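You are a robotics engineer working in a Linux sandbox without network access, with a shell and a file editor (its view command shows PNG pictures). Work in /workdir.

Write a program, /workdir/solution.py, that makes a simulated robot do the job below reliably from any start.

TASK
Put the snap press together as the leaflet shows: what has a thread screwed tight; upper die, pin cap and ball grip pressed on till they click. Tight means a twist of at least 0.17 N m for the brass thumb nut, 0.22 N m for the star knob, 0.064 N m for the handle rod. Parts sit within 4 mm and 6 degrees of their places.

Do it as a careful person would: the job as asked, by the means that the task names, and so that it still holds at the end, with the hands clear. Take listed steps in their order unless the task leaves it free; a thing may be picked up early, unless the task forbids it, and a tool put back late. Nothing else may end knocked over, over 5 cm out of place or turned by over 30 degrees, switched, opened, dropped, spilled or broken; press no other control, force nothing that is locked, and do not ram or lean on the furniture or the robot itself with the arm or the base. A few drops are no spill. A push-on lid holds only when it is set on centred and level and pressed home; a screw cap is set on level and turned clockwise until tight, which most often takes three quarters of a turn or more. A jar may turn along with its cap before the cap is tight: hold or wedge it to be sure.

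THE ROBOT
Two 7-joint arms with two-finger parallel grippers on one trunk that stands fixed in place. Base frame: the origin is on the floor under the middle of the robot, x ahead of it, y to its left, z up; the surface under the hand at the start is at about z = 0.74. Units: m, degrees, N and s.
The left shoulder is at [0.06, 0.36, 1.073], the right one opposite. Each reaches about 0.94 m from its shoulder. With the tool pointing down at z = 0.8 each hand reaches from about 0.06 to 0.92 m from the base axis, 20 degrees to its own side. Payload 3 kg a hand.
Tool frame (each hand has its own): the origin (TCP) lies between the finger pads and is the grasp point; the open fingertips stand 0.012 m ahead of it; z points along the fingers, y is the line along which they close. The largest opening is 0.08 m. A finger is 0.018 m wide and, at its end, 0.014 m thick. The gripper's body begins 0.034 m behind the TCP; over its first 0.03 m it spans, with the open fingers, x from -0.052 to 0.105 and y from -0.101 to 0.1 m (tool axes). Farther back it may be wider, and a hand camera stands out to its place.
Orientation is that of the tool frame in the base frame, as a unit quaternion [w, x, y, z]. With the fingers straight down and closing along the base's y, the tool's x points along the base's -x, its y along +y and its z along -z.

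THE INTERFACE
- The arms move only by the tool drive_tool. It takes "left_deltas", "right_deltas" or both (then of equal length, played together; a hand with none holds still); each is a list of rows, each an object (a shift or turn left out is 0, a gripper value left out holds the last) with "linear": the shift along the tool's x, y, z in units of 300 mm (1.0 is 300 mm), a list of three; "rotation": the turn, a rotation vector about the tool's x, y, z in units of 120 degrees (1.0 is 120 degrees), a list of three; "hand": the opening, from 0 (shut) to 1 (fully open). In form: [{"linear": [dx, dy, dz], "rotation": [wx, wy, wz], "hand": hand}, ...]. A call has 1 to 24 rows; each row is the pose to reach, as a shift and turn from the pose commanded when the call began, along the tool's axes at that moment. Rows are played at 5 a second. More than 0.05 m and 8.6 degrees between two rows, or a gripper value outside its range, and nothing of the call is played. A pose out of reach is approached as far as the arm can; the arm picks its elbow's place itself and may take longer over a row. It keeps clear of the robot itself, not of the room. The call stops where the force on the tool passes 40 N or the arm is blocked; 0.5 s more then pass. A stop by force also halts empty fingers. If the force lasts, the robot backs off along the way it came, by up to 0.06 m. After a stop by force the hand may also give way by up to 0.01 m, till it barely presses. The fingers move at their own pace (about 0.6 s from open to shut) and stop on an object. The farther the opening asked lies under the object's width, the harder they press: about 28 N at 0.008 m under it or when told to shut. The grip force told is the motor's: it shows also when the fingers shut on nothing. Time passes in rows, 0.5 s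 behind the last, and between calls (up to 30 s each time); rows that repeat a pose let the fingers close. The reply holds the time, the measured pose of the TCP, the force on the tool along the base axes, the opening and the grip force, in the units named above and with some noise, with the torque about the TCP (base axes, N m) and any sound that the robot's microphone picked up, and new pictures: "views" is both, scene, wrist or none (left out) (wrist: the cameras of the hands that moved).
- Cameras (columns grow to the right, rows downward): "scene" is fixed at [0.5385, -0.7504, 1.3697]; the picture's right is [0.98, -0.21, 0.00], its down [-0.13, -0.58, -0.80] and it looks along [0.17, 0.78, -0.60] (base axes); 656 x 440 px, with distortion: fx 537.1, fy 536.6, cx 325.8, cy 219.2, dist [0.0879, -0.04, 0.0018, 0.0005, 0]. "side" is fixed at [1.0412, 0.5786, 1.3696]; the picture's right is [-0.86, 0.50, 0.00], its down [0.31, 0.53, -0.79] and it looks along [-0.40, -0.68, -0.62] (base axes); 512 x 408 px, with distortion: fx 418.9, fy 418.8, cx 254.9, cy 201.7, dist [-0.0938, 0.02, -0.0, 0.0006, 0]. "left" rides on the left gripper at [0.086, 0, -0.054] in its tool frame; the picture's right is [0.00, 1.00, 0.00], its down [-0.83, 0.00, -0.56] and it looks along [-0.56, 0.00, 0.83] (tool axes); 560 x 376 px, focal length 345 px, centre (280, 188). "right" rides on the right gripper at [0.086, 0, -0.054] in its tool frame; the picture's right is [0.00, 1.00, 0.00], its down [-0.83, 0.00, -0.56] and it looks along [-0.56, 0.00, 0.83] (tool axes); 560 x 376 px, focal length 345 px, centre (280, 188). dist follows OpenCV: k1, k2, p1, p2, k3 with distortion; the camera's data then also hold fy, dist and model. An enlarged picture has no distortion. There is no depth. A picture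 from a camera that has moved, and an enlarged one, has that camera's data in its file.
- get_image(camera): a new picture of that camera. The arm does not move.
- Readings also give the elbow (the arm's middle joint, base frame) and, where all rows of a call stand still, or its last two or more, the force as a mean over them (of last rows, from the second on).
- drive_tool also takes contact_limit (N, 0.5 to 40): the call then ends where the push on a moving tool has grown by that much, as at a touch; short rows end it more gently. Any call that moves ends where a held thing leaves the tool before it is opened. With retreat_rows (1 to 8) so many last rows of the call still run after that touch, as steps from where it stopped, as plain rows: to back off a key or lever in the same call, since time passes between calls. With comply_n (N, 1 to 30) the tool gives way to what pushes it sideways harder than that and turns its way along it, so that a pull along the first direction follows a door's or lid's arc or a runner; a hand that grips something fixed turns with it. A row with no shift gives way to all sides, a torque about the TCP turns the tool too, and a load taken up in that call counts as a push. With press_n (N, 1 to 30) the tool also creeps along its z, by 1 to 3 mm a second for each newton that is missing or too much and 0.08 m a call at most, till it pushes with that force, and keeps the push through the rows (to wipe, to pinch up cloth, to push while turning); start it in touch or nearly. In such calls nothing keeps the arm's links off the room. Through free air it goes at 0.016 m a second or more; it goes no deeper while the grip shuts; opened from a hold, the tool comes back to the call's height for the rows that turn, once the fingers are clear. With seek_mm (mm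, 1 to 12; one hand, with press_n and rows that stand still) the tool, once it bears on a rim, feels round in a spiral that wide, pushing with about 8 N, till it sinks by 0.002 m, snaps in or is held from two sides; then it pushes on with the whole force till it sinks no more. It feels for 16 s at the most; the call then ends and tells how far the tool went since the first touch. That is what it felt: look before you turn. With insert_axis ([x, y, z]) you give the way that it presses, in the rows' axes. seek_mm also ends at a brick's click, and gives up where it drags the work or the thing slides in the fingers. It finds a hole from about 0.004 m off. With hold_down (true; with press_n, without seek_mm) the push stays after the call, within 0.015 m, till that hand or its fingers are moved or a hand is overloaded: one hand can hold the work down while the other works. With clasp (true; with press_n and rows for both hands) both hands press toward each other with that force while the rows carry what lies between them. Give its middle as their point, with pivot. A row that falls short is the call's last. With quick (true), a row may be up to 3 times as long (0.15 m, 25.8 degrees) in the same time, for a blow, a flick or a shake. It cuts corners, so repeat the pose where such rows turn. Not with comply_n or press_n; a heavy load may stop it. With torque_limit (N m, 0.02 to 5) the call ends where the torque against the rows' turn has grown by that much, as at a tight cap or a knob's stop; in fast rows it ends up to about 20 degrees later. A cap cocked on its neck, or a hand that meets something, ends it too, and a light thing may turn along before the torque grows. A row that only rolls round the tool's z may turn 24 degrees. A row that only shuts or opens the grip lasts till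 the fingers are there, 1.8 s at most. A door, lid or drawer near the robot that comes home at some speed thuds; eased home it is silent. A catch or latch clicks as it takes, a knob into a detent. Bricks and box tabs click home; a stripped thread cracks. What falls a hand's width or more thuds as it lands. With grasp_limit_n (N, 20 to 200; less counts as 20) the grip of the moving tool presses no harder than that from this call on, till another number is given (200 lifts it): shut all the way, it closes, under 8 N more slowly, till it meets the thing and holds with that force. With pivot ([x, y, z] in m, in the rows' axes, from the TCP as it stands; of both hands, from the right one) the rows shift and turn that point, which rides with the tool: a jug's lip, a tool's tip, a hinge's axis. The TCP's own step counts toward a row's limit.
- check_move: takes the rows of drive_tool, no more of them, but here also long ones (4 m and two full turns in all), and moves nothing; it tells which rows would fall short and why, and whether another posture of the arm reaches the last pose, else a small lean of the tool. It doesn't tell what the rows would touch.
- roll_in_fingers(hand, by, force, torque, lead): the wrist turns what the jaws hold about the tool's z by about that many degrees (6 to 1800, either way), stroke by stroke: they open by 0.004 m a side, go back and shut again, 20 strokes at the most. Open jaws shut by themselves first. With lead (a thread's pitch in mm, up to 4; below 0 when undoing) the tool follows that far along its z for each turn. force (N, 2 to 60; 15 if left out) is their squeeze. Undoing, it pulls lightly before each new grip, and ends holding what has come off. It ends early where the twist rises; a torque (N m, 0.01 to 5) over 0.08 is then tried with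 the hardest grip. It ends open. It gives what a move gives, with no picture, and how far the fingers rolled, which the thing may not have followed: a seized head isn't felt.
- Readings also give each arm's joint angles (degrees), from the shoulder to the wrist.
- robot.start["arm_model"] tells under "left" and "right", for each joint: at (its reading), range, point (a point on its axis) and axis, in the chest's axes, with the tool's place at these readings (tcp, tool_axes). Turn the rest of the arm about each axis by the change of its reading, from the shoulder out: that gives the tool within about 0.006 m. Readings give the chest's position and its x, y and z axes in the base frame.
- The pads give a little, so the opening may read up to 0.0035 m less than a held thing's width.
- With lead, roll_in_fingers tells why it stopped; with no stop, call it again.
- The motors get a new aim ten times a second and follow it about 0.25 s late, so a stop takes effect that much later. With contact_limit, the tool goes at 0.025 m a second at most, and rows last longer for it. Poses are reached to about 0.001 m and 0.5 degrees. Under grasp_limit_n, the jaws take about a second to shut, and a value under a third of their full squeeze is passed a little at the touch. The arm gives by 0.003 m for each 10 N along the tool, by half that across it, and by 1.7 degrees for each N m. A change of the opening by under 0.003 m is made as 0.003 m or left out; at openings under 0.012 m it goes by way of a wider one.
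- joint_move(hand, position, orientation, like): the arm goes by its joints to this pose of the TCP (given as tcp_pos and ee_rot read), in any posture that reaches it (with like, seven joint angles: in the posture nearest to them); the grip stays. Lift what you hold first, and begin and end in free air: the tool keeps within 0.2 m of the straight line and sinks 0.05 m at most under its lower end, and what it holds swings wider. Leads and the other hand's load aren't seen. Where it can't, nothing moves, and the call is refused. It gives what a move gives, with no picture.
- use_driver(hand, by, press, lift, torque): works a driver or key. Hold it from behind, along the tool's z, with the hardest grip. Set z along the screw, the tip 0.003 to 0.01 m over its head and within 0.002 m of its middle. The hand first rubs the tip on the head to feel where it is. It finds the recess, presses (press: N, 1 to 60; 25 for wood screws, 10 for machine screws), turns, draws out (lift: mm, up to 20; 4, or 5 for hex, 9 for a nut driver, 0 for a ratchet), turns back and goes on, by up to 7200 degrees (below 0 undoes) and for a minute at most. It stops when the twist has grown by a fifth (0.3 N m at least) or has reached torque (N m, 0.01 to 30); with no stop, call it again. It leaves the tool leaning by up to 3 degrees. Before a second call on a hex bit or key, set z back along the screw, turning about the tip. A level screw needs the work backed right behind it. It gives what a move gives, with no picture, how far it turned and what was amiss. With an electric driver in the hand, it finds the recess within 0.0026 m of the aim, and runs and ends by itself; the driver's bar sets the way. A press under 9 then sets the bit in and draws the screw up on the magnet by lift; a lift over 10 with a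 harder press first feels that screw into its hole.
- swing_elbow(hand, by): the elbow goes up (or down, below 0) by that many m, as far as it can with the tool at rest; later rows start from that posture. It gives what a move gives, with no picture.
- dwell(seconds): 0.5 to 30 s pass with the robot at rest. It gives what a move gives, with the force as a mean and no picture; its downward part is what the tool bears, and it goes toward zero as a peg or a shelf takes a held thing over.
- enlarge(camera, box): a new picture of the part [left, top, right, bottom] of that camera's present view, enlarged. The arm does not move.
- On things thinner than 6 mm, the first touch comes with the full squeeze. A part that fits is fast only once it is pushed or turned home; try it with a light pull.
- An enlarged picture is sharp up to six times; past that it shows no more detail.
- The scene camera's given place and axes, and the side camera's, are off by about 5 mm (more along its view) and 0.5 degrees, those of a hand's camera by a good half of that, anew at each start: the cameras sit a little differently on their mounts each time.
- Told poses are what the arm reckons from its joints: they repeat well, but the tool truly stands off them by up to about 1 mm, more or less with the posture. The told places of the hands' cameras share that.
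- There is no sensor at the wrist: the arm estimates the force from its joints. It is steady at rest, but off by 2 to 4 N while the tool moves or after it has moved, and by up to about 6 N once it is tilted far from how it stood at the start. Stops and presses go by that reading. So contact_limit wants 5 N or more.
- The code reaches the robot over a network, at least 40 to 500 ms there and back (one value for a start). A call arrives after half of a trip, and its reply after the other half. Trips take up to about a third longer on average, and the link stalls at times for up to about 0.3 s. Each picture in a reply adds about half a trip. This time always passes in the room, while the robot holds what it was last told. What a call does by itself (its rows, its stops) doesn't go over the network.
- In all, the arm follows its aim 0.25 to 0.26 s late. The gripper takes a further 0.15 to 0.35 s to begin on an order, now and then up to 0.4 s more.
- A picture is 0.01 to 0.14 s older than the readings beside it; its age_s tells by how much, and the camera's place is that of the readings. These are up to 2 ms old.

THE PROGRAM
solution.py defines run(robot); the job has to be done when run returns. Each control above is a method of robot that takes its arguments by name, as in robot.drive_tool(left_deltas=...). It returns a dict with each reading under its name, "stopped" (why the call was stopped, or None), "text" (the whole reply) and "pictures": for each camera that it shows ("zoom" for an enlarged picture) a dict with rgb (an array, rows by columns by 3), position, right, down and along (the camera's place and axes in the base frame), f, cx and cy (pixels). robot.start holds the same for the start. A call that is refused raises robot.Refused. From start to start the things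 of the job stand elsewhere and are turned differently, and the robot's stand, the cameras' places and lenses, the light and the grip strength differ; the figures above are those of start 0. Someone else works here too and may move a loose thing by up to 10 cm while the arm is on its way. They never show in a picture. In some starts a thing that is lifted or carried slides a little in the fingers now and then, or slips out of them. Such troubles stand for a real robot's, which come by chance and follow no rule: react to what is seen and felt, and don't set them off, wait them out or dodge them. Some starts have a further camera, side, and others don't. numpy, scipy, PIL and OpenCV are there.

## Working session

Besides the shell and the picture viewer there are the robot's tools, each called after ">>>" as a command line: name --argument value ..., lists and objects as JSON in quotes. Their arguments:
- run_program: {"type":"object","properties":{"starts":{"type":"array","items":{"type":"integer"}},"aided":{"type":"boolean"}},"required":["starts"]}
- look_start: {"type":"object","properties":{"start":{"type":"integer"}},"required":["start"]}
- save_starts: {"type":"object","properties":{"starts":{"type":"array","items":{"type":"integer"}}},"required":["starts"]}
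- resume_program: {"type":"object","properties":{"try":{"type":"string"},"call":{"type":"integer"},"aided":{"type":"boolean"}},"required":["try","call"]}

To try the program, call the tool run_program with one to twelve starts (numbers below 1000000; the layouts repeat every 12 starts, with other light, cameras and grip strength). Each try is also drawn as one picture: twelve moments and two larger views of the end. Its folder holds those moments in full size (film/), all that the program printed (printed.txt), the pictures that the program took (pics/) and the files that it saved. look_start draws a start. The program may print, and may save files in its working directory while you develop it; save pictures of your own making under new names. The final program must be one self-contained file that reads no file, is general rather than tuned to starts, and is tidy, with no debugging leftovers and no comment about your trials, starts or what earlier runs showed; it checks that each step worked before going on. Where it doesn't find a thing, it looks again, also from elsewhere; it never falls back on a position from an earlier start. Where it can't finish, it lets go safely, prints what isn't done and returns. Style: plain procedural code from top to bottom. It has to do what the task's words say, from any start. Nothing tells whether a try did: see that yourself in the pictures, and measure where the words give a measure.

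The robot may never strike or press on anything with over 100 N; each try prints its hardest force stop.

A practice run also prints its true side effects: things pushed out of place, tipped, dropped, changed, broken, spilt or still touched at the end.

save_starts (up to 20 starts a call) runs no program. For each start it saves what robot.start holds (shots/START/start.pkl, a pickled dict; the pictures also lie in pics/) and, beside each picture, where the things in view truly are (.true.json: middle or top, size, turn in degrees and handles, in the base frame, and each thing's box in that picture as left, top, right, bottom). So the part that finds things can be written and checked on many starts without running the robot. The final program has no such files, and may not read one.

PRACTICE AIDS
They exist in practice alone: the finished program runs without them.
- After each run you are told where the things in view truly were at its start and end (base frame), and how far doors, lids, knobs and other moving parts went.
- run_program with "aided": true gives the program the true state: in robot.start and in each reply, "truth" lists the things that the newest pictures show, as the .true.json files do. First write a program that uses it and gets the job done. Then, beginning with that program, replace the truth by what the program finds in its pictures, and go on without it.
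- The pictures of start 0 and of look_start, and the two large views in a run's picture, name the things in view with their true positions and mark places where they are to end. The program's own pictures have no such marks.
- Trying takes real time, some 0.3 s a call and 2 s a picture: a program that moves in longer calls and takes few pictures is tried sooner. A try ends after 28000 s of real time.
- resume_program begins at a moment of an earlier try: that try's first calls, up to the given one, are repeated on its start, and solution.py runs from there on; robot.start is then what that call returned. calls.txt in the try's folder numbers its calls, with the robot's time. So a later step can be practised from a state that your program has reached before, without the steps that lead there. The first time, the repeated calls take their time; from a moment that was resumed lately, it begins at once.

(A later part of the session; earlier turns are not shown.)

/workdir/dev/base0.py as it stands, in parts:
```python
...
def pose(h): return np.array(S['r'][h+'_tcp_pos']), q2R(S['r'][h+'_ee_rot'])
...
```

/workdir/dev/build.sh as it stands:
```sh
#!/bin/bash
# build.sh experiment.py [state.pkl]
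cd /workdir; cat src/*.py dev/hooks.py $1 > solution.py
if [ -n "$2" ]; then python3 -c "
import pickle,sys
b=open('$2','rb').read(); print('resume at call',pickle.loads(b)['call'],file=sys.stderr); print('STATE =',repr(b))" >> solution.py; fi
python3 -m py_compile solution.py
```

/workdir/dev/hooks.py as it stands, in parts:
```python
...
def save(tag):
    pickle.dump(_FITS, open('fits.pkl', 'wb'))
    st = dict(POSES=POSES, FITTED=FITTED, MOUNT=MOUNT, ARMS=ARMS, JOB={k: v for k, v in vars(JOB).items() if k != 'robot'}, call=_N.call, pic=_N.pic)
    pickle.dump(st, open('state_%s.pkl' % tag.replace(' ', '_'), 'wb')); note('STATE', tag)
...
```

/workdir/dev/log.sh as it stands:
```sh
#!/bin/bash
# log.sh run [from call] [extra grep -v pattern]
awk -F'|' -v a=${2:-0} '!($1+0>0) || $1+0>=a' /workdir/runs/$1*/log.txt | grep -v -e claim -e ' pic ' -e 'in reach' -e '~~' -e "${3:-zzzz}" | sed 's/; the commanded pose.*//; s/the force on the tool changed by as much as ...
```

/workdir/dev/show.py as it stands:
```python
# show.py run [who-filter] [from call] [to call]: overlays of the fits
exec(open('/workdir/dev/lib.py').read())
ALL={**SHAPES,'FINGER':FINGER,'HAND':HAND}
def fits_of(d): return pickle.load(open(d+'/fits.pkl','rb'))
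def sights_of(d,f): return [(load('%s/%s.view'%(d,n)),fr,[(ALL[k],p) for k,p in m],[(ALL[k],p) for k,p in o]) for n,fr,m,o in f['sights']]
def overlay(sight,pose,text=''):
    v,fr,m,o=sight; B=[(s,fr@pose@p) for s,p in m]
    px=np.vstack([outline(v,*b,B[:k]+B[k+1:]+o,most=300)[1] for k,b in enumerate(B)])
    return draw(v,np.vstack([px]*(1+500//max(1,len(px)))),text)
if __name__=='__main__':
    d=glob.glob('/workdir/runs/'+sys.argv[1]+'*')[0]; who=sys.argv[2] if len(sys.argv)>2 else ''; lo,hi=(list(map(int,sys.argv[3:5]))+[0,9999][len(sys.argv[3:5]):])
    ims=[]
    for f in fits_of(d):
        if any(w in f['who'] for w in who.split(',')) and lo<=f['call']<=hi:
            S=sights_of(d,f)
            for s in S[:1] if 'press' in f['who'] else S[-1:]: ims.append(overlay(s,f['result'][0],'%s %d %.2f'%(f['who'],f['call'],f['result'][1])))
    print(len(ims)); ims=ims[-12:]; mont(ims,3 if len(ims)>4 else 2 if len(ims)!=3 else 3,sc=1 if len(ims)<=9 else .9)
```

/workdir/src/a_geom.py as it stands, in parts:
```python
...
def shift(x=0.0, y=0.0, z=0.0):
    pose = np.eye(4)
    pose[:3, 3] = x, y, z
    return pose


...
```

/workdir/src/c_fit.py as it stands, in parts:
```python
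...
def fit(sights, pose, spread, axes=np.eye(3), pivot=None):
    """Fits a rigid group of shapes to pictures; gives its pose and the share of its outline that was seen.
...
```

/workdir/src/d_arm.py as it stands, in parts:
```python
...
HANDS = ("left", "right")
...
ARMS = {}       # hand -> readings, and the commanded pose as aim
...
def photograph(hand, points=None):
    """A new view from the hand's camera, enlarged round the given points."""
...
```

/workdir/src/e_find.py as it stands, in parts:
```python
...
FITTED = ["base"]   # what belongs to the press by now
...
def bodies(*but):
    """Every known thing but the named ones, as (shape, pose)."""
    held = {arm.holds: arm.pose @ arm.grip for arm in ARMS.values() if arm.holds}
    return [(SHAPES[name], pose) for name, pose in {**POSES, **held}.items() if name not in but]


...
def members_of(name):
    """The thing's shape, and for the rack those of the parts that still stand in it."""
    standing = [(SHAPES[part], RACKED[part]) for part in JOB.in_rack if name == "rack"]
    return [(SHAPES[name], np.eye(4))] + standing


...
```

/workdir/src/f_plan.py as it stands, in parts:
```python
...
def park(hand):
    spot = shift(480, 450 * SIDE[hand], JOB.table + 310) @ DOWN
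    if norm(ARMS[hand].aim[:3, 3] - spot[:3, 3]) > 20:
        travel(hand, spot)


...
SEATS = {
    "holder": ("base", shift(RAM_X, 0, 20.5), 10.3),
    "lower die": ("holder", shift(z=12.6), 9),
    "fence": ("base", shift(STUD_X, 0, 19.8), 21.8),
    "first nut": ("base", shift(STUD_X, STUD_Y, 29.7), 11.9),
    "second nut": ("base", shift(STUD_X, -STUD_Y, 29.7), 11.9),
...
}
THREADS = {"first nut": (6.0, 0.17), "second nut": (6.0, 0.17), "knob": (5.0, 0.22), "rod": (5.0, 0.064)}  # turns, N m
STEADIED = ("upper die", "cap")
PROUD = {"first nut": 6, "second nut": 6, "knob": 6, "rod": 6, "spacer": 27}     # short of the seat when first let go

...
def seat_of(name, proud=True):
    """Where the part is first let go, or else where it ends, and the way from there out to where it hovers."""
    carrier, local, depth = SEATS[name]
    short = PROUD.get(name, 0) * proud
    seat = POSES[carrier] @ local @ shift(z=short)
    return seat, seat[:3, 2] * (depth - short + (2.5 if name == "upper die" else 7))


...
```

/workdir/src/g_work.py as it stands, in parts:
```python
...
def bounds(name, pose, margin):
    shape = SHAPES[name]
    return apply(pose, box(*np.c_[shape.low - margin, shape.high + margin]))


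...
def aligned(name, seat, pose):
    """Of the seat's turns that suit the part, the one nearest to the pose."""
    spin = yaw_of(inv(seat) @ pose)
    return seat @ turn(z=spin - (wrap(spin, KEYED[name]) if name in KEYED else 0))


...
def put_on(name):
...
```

```bash
cd /workdir; dev/log.sh 028 489 'close_in\|travel\|contact_limit\|lifted\|let go' | cut -c1-150 | grep -v '^ ' | sed 's/  */ /g';  python3 dev/show.py 028 seated,grip 505
```

```text
489|0 PLAN lever 6.63 ([627.55 215.53] (left 0 16 True))
495|1055 take lever 0.84 [626.78 216.65 740.03 -0. -0. 24.13] [-0.77 1.12 0.03 -0. -0. -0. ]
498|1060 gripped 16.00 16 [ 1.7 -0.2 1.6]
499|1062 seating lever [-0. 0. -1.] [-0.97 -0.25 0. ]
503|1066 press base 0.77 [-0.98 1.49 1.29] [-0.15 0.01 0. ]
503|1066 press head 0.72 [-0.04 -0.08 0.07] [-0. 0. 0.09]
503|1066 grip 0.80 [ 1.05 -0.13 -0.3 0.06 0.82 -0.08]
506|1071 slide [-0.06 0.59 21.38] [ 2.8 0.4 -1. ]
507|1073 slide [-0.36 -0.21 2.68] [ 0. -1.5 0.8]
508|1075 slide [-0.56 0.09 -0.52] [ 0.5 -0.5 2.9]
512|1078 press base 0.70 [-0.15 -0.1 -0.87] [-0.09 -0.1 0.06]
512|1078 press head 0.63 [ 0.1 -0.01 -0.18] [-0. 0. 0.35]
512|1078 SEATED lever 0.69 [ 0.15 -0.12 0.45 -0.25 -0.79 -0.7 ]
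512|1078 STATE lever
512|1078 PLAN pin 50.03 ([ 843.76 -296.53] (right -30 16 True))
517|1091 take pin 0.88 [ 843.06 -296.87 743.4 0. -0. -0.78] [-0.7 -0.34 -0.6 0. 0. -0. ]
520|1096 gripped 14.70 16 [1.3 2.2 1.8]
521|1097 seating pin [ 0.62 -0.73 -0.29] [-0.56 -0.66 0.5 ]
526|1105 press base 0.62 [ 1.93 -2.39 -0.22] [ 0.09 0.01 -0.06]
526|1105 press head 0.53 [-0.11 0.14 0.08] [0. 0. 0.02]
526|1105 grip 0.76 [ 0.07 -0.05 0.41 0.26 0.16 -0.15]
529|1110 slide [-10.78 42.42 -0.26] [-2.4 2.1 -4.3]
530|1114 slide [-0.68 2.72 -0.26] [-2.1 3.2 -4. ]
531|1116 slide [-0.08 0.02 -0.56] [-2.2 9. -4.8]
535|1120 press base 0.58 [-0.38 0.08 0.03] [ 0.07 -0.1 0.12]
535|1120 press head 0.48 [ 0.59 -0.56 -0.24] [0. 0. 0.39]
535|1120 SEATED pin 0.82 [ 0.05 0.1 0.96 -0.04 0.03 -0.04]
535|1120 STATE pin
535|1120 PLAN cap 20.14 ([ 680.56 -152.79] (right 0 16 True))
538|1132 take cap 0.74 [ 679.97 -154.15 740.28 -0. -0. 0. ] [-0.59 -1.36 0.28 0. -0. 0. ]
541|1137 gripped 15.40 16 [-0.1 1.2 0.9]
542|1139 seating cap [-0.26 0.96 0. ] [-0.83 -0.23 -0.5 ]
545|1149 hold pin 0 [ 0.26 -0.96 -0. ] [-0.95 -0.26 -0.18]
549|1154 press base 0.54 [-1.42 1.85 1.06] [-0.12 -0.26 -0.27]
549|1154 press head 0.46 [ 0.46 -0.24 0.02] [-0. -0. -0.58]
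552|1160 gripped 15.00 16 [ 6.5 1.4 -2.8]
554|1160 press base 0.49 [ 0.28 -0.19 -1.03] [-0.16 0.06 -0.09]
554|1160 press head 0.46 [ 0.02 0.02 -0.01] [-0. 0. 0.17]
554|1160 press pin 0.39 [ 0.53 0.84 -0.47] [0. 0. 0.46]
554|1160 grip 0.68 [-2.38 0.21 1.88 -0.03 1.87 0. ]
557|1166 slide [ 1.33 -5.59 -0.35] [1.8 2.8 2.9]
558|1167 slide [ 1.03 -3.39 -0.25] [2.9 2.1 3.5]
559|1168 slide [ 0.73 -1.29 -0.25] [1. 1.9 3.8]
560|1169 PRESS 1.50 [ 0.63 -1.19 -0.15] [ 2. -0.8 3.2] [ 4.6 4.5 -2.6] (([727. -35. 921.] -171.00 91))
561|1170 PRESS 3.00 [ 0.63 -1.29 -0.25] [ 2. -0.8 3.4] [ 4.6 4.4 -2.6] (([727. -35. 921.] -171.00 91))
562|1171 PRESS 4.50 [ 0.73 -1.19 -0.25] [ 1.5 -2.3 3.7] [ 4. 6.2 -2.2] (([727. -35. 921.] -171.00 91))
563|1172 PRESS 6.00 [ 0.63 -1.39 -0.25] [ 2.9 -2.9 3.5] [ 3.9 7.6 -2. ] (([727. -35. 921.] -171.00 91))
564|1173 PRESS 7.50 [ 0.83 -1.39 -0.25] [ 2.4 -4.2 3.6] [ 1. 9. -1.6] (([727. -35. 921.] -171.00 91))
565|1174 PRESS 9.00 [ 0.83 -1.29 -0.25] [ 2.5 -5.7 3.5] [ 1. 8.6 -2.1] (([727. -35. 921.] -171.00 91))
566|1175 PRESS 10.50 [ 0.83 -1.39 -0.35] [ 2.6 -5.7 3.6] [ 1. 10.3 -1.5] (([727. -35. 921.] -171.00 91))
567|1176 > drive_tool {} heard: snap
567|1176 PRESS 12.00 [ 0.33 -0.69 0.05] [ 2.7 -6.1 3.7] [-1.1 12.6 -2.3] (([727. -34. 921.] -171.00 91))
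568|1177 eased [ 0.03 -0.69 0.15] [-1. 4.7 4.7]
576|1188 press base 0.57 [ 0.09 0.07 -0.03] [-0.05 0.09 -0.21]
576|1188 press head 0.56 [0.02 0.07 0.03] [-0. 0. 0.26]
576|1188 press pin 0.00 [0. 0. 0.] [0. 0. 0.]
576|1188 SEATED cap 0.67 [ 0.35 -0.09 -0.27 0.92 -0.54 -0.01]
576|1188 STATE cap
576|1188 PLAN rod 28.64 ([ 843.08 -346.52] (right 0 14 True))
579|1195 take rod 0.78 [ 842.45 -347.16 743.8 0. -0. -0.78] [-0.63 -0.64 -0.2 0. -0. -0. ]
582|1200 gripped 13.40 14 [0. 2.1 1.4]
583|1202 seating rod [-0. 0. -1.] [ 1. 0.08 -0. ]
588|1209 press base 0.68 [-0.01 -1.57 -0.86] [-0.05 -0.09 0.28]
588|1209 press head 0.69 [-0.06 -0.02 -0.19] [-0. -0. 0.01]
588|1209 press lever 0.70 [ 0.05 0.02 -0.02] [ 0. -0. 0.07]
588|1209 grip 0.74 [ 0.51 -0.01 0.11 0.16 -0.39 -0.01]
591|1215 slide [-0.36 -0.39 2.67] [ 0.5 3.1 -1.1]
592|1217 slide [-0.36 -0.39 2.57] [0.9 3.4 0.2]
594|1220 slide [-1.06 -0.29 2.77] [1.3 2.6 1.8]
595|1222 slide [-1.06 -0.19 2.67] [0.9 2.6 2.6]
597|1226 slide [ 0.64 -0.09 2.97] [ 0.4 2.1 -0.2]
598|1228 slide [ 0.84 -0.19 2.87] [ 0.8 2.5 -0.4]
600|1231 slide [ 0.04 -1.49 2.67] [-0.5 3.1 -0.6]
601|1233 slide [ 0.04 -1.39 2.67] [-0.3 3. 0.3]
603|1236 slide [-0.36 0.41 2.67] [-1.8 2.3 -0.8]
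604|1238 slide [-0.46 0.41 2.57] [-1.3 2.6 0.2]
604|1238 Traceback (most recent call last):
<run_path>.Trouble: the rod does not go in

604|1238 STATE end
6
```

View /workdir/pics/m1.png

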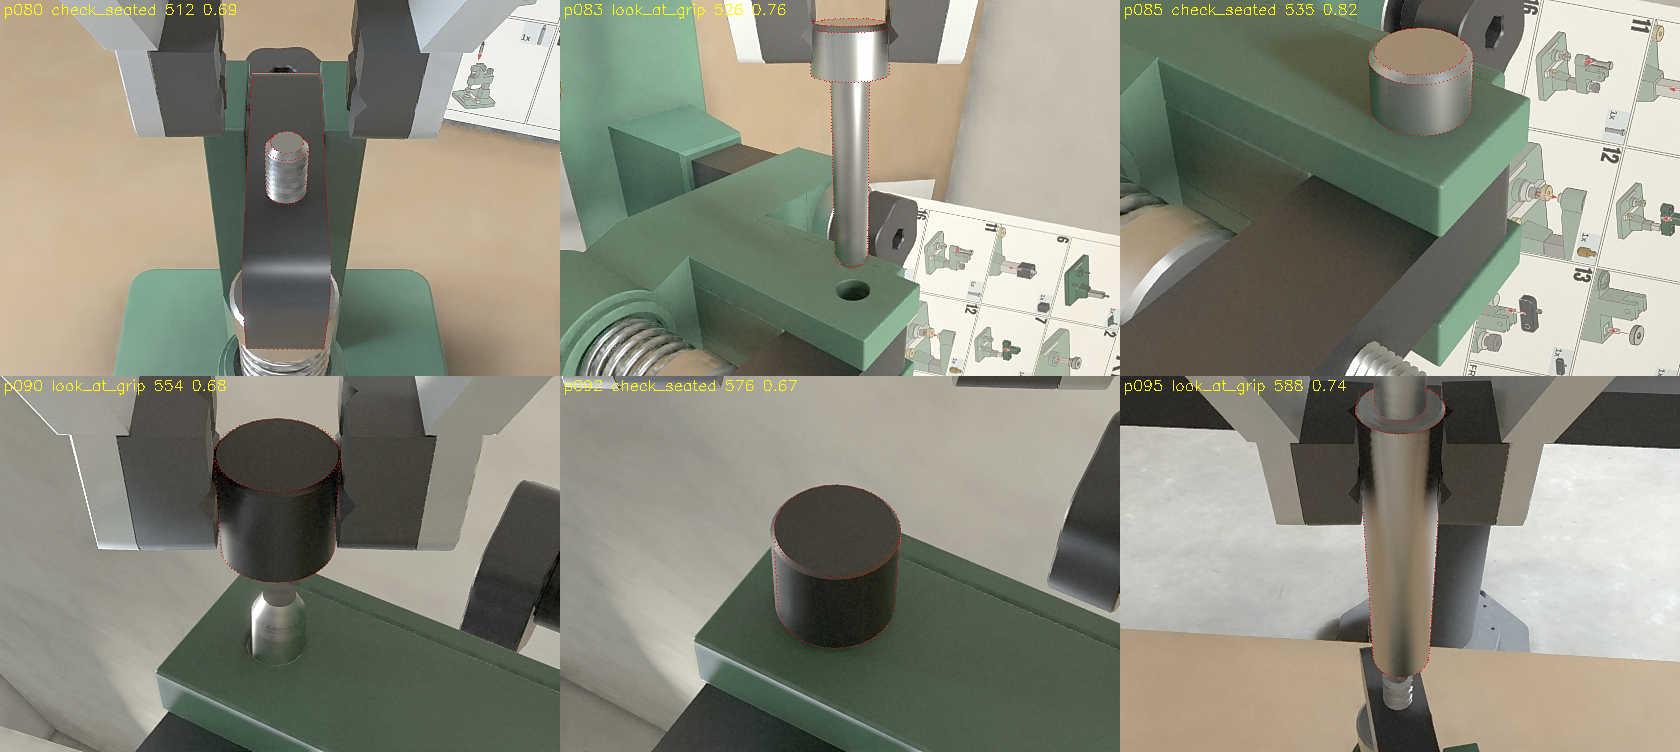

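```bash
cd /workdir; sed -i 's/"rod": 6, /"rod": 8.5, /; s/"rod": (5.0, 0.064)/"rod": (7.0, 0.064)/' src/f_plan.py; cat > /tmp/e3.py <<'EOF'
_note=note
def note(*a):
    _note(*a)
    if a[0]=='~~stroke':
        h='right'; seat=seat_of('rod',False)[0]; g=aligned('rod',seat,ARMS[h].pose@ARMS[h].grip)@shift(z=4)
        v=photograph(h,bounds('rod',g,6))
        T,seen=fit([(v,np.eye(4),members_of('rod'),bodies('rod'))],g,[.1,.3,3,.1,.1,0])
        _note('ROD',a[1],seen,(T-seat)[:3,3],ARMS[h].force,ARMS[h].torque)
def work(robot):
    for n in SEATS:
        if n not in FITTED: put_on(n); save(n)
    for h in HANDS: park(h)
EOF
dev/build.sh /tmp/e3.py runs/028_start97/state_cap.pkl
```

```text
resume at call 576
```

>>> resume_program --try "028_start97" --call 576 --aided true

```text
start 97: the program ran to its end; ended at 1373 s after 90 calls; force stops 0; side effects: none; picture: runs/029_start97/film.png
truly, at the start (base frame, m): press base middle [0.726, -0.009, 0.818], turned -75.0 degrees; die holder middle [0.74, -0.143, 0.75], turned -101.0 degrees; cupped lower die middle [0.844, -0.205, 0.767], turned -91.0 degrees; cloth fence middle [0.598, -0.25, 0.745], turned -102.0 degrees; square spacer middle [0.858, 0.087, 0.757], turned -91.0 degrees; press head middle [0.64, 0.134, 0.787], turned -88.0 degrees; clamp collar middle [0.915, 0.252, 0.744], turned -119.0 degrees; return spring middle [0.793, 0.192, 0.752], turned -62.0 degrees; press ram middle [0.743, 0.285, 0.78], turned -94.0 degrees; lever block middle [0.628, 0.216, 0.758], turned -66.0 degrees; pivot pin middle [0.843, -0.295, 0.772], turned -91.0 degrees; brass thumb nut middle [0.591, -0.042, 0.747], turned -54.0 degrees; brass thumb nut middle [0.582, -0.12, 0.747], turned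 -84.0 degrees; star knob middle [0.82, 0.3, 0.75], turned -63.0 degrees; brass upper die middle [0.844, -0.25, 0.769], turned -91.0 degrees; pin cap middle [0.68, -0.152, 0.747], turned -69.0 degrees
truly, at the end (base frame, m): press base middle [0.725, -0.008, 0.818], turned -75.0 degrees; die holder middle [0.682, -0.019, 0.771], turned -92.0 degrees; cupped lower die middle [0.682, -0.019, 0.783], turned -51.0 degrees; cloth fence middle [0.714, -0.011, 0.765], turned -76.0 degrees; square spacer middle [0.774, 0.005, 0.822], turned -165.0 degrees; press head middle [0.728, -0.007, 0.887], turned -75.0 degrees; clamp collar middle [0.774, 0.005, 0.879], turned 136.0 degrees; return spring middle [0.682, -0.02, 0.887], turned -33.0 degrees; press ram middle [0.682, -0.019, 0.869], turned 75.0 degrees; lever block middle [0.698, -0.014, 0.927], turned -77.0 degrees; pivot pin middle [0.719, -0.009, 0.921], turned 19.0 degrees; brass thumb nut middle [0.7, 0.039, 0.777], turned 37.0 degrees; brass thumb nut middle [0.726, -0.061, 0.777], turned -55.0 degrees; star knob middle [0.774, 0.005, 0.893], turned -102.0 degrees; brass upper die middle [0.682, -0.019, 0.826], turned -46.0 degrees; pin cap middle [0.726, -0.034, 0.922], turned -165.0 degrees
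```

```bash
cd /workdir; dev/log.sh 029 589 'close_in\|travel\|contact_limit\|lifted\|let go' | cut -c1-150 | grep -v '^ ' | sed 's/  */ /g';  python3 dev/show.py 029 seated,grip 600; python3 - <<'EOF'
import cv2,numpy as np
a=cv2.imread('/workdir/pics/m1.png'); b=cv2.imread('/workdir/runs/029_start97/film.png')[600:976]
cv2.imwrite('/workdir/pics/m1.png',np.vstack([a,np.pad(b,((0,0),(0,a.shape[1]-b.shape[1]),(0,0)))]))
EOF
```

```text
591|1214 slide [-0.45 -0.21 0.38] [-0.5 2.7 -0.1]
592|1216 slide [-0.45 -0.21 0.28] [-1.5 2.3 5. ]
594|1222 ROD 0 0.79 [0.01 0.74 7.77] [-1.2 2.8 -0.8] [-0.26 -0.06 -0.04]
596|1228 ROD 220 0.76 [0.14 0.17 6.9 ] [-0.6 2.9 0. ] [-0.37 0.09 0.03]
598|1235 ROD 440 0.79 [-0.1 0.53 6.58] [-0.8 2.5 0.1] [-0.26 -0.01 0.13]
600|1242 ROD 660 0.78 [ 0.2 -0.18 5.23] [-0.4 2.7 -1.5] [-0.26 0.04 0.12]
602|1249 ROD 880 0.79 [-0.21 0.46 5. ] [0.1 2.8 0.4] [-0.35 0.14 0.06]
604|1256 ROD 1100 0.80 [0.03 0.48 3.99] [-0.5 2.4 -1.6] [-0.32 0.04 0.07]
606|1262 ROD 1320 0.84 [-0.05 0.26 3.21] [-0.4 3.4 -0.6] [-0.37 -0.04 0. ]
608|1269 ROD 1540 0.78 [ 0.11 -0.25 2.39] [-0.1 2.7 -0.6] [-0.27 0.07 0.09]
610|1276 ROD 1760 0.75 [-0.33 0.8 2.2 ] [ 0.2 2.2 -1.2] [-0.18 0.11 0.12]
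612|1283 ROD 1980 0.81 [-0.11 1. 1.33] [ 0.4 2.9 -1. ] [-0.36 0.09 0.05]
614|1290 ROD 2200 0.82 [-0.13 1.56 1.27] [-0.6 2.7 -0.7] [-0.29 0.05 0.05]
616|1296 ROD 2420 0.79 [-0.15 1.28 1.06] [ 0.1 4. -0.4] [-0.48 0.16 0.07]
618|1303 ROD 2640 0.82 [-0.16 1.26 1.1 ] [-1.9 1.7 -1.2] [-0.26 -0.14 0.16]
620|1306 > drive_tool {'torque_limit': 0.0704} stopped in row 3 (right hand): the torque grew by the amount asked
623|1311 > drive_tool {'torque_limit': 0.0704} stopped in row 4 (right hand): the torque grew by the amount asked
626|1315 > drive_tool {'torque_limit': 0.0704} stopped in row 3 (right hand): the torque grew by the amount asked
627|1317 tight rod 220 2640
630|1319 press base 0.58 [-0.53 1.01 0.39] [-0.19 -0.25 -0.81]
630|1319 press head 0.60 [ 0.16 -0.13 -0.03] [-0. -0. -0.32]
630|1319 press lever 0.70 [0.22 0.22 0.01] [-0. -0. 0.23]
630|1319 SEATED rod 0.75 [-0.03 0.16 1.1 0.05 0.14 0. ]
630|1319 STATE rod
630|1319 PLAN ball 8.31 ([ 757. -256.91] (right 0 32 True))
634|1329 take ball 0.88 [ 756.08 -257.9 740.15 -0. -0. -0. ] [-0.92 -0.99 0.15 -0. -0. -0. ]
637|1334 gripped 31.00 32 [-0.4 1.4 0.1]
638|1336 seating ball [-0. 0. -1.] [-0.27 -0.96 0. ]
642|1340 press base 0.60 [-0.49 0.12 0.29] [-0.23 -0.38 0.67]
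642|1340 press head 0.54 [ 0.11 -0.34 0.28] [-0. -0. -0.5]
642|1340 press lever 0.60 [-0.05 0.03 0.03] [-0. -0. 0.36]
642|1340 press rod 0.62 [ 0.04 0.19 -0.18] [-0. -0. -0.04]
642|1340 grip 0.84 [-0.06 -0.45 0.88 0. 0.6 -0. ]
645|1346 slide [-0.43 0.32 8.7 ] [-0.1 2.3 0.1]
646|1348 slide [-0.43 -0.08 2.5 ] [0.5 2.1 0. ]
647|1349 slide [-0.33 0.12 1.8 ] [0.6 2.2 0.4]
648|1350 PRESS 1.50 [-0.33 0.02 1.7 ] [0.8 2.3 2.2] [0.7 0. 3.3] ()
649|1351 PRESS 3.00 [-0.33 0.02 1.6 ] [0.4 2.2 4.6] [0.7 0. 3.3] ()
650|1352 PRESS 4.50 [-0.33 0.12 1.5 ] [0.1 2.2 6.2] [0.7 0. 3.3] ()
651|1353 PRESS 6.00 [-0.03 -0.08 1.4 ] [-0.7 3.2 6.2] [ 0.7 -0.1 3.3] ()
652|1354 PRESS 7.50 [ 0.17 -0.08 1.4 ] [-1.5 3.3 8.7] [ 0.7 -0.1 3.4] ()
653|1355 PRESS 9.00 [0.17 0.02 1.4 ] [-2. 3.1 10.1] [0.7 0. 3.3] ()
654|1356 PRESS 10.50 [0.37 0.12 1.3 ] [-2.4 3. 11.6] [0.7 0. 3.3] ()
655|1357 PRESS 12.00 [0.37 0.12 1.3 ] [-2.9 2.8 13.5] [0.6 0. 3.3] ()
656|1358 PRESS 13.50 [0.47 0.12 1.2 ] [-3.5 2.6 15.2] [0.7 0. 3.3] ()
657|1359 PRESS 15.00 [0.47 0.12 1.1 ] [-4.1 2.4 16.8] [ 0.7 -0.1 3.4] ()
658|1360 PRESS 16.50 [0.47 0.12 1.1 ] [-4. 2.5 16.7] [0.7 0. 3.4] ()
659|1360 > drive_tool {} heard: snap
659|1360 PRESS 18.00 [0.47 0.12 0.2 ] [-4.7 2.1 17.9] [0.6 0. 3.5] ()
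660|1362 eased [0.37 0.12 0.4 ] [ 0.6 3.6 -4.6]
664|1365 press base 0.54 [-1.1 0.35 0.11] [-0.23 -0.55 -0.05]
664|1365 press head 0.51 [ 0.39 -0.23 -0. ] [-0. -0. -0.2]
664|1365 press lever 0.68 [-0.09 -0.07 -0.01] [-0. -0. -0.5]
664|1365 press rod 0.77 [0.01 0.15 0. ] [-0. -0. -0.01]
664|1365 SEATED ball 0.89 [-0.29 0.2 0.48 0.05 0.08 0. ]
664|1365 STATE ball
666|1372 STATE end
3
```

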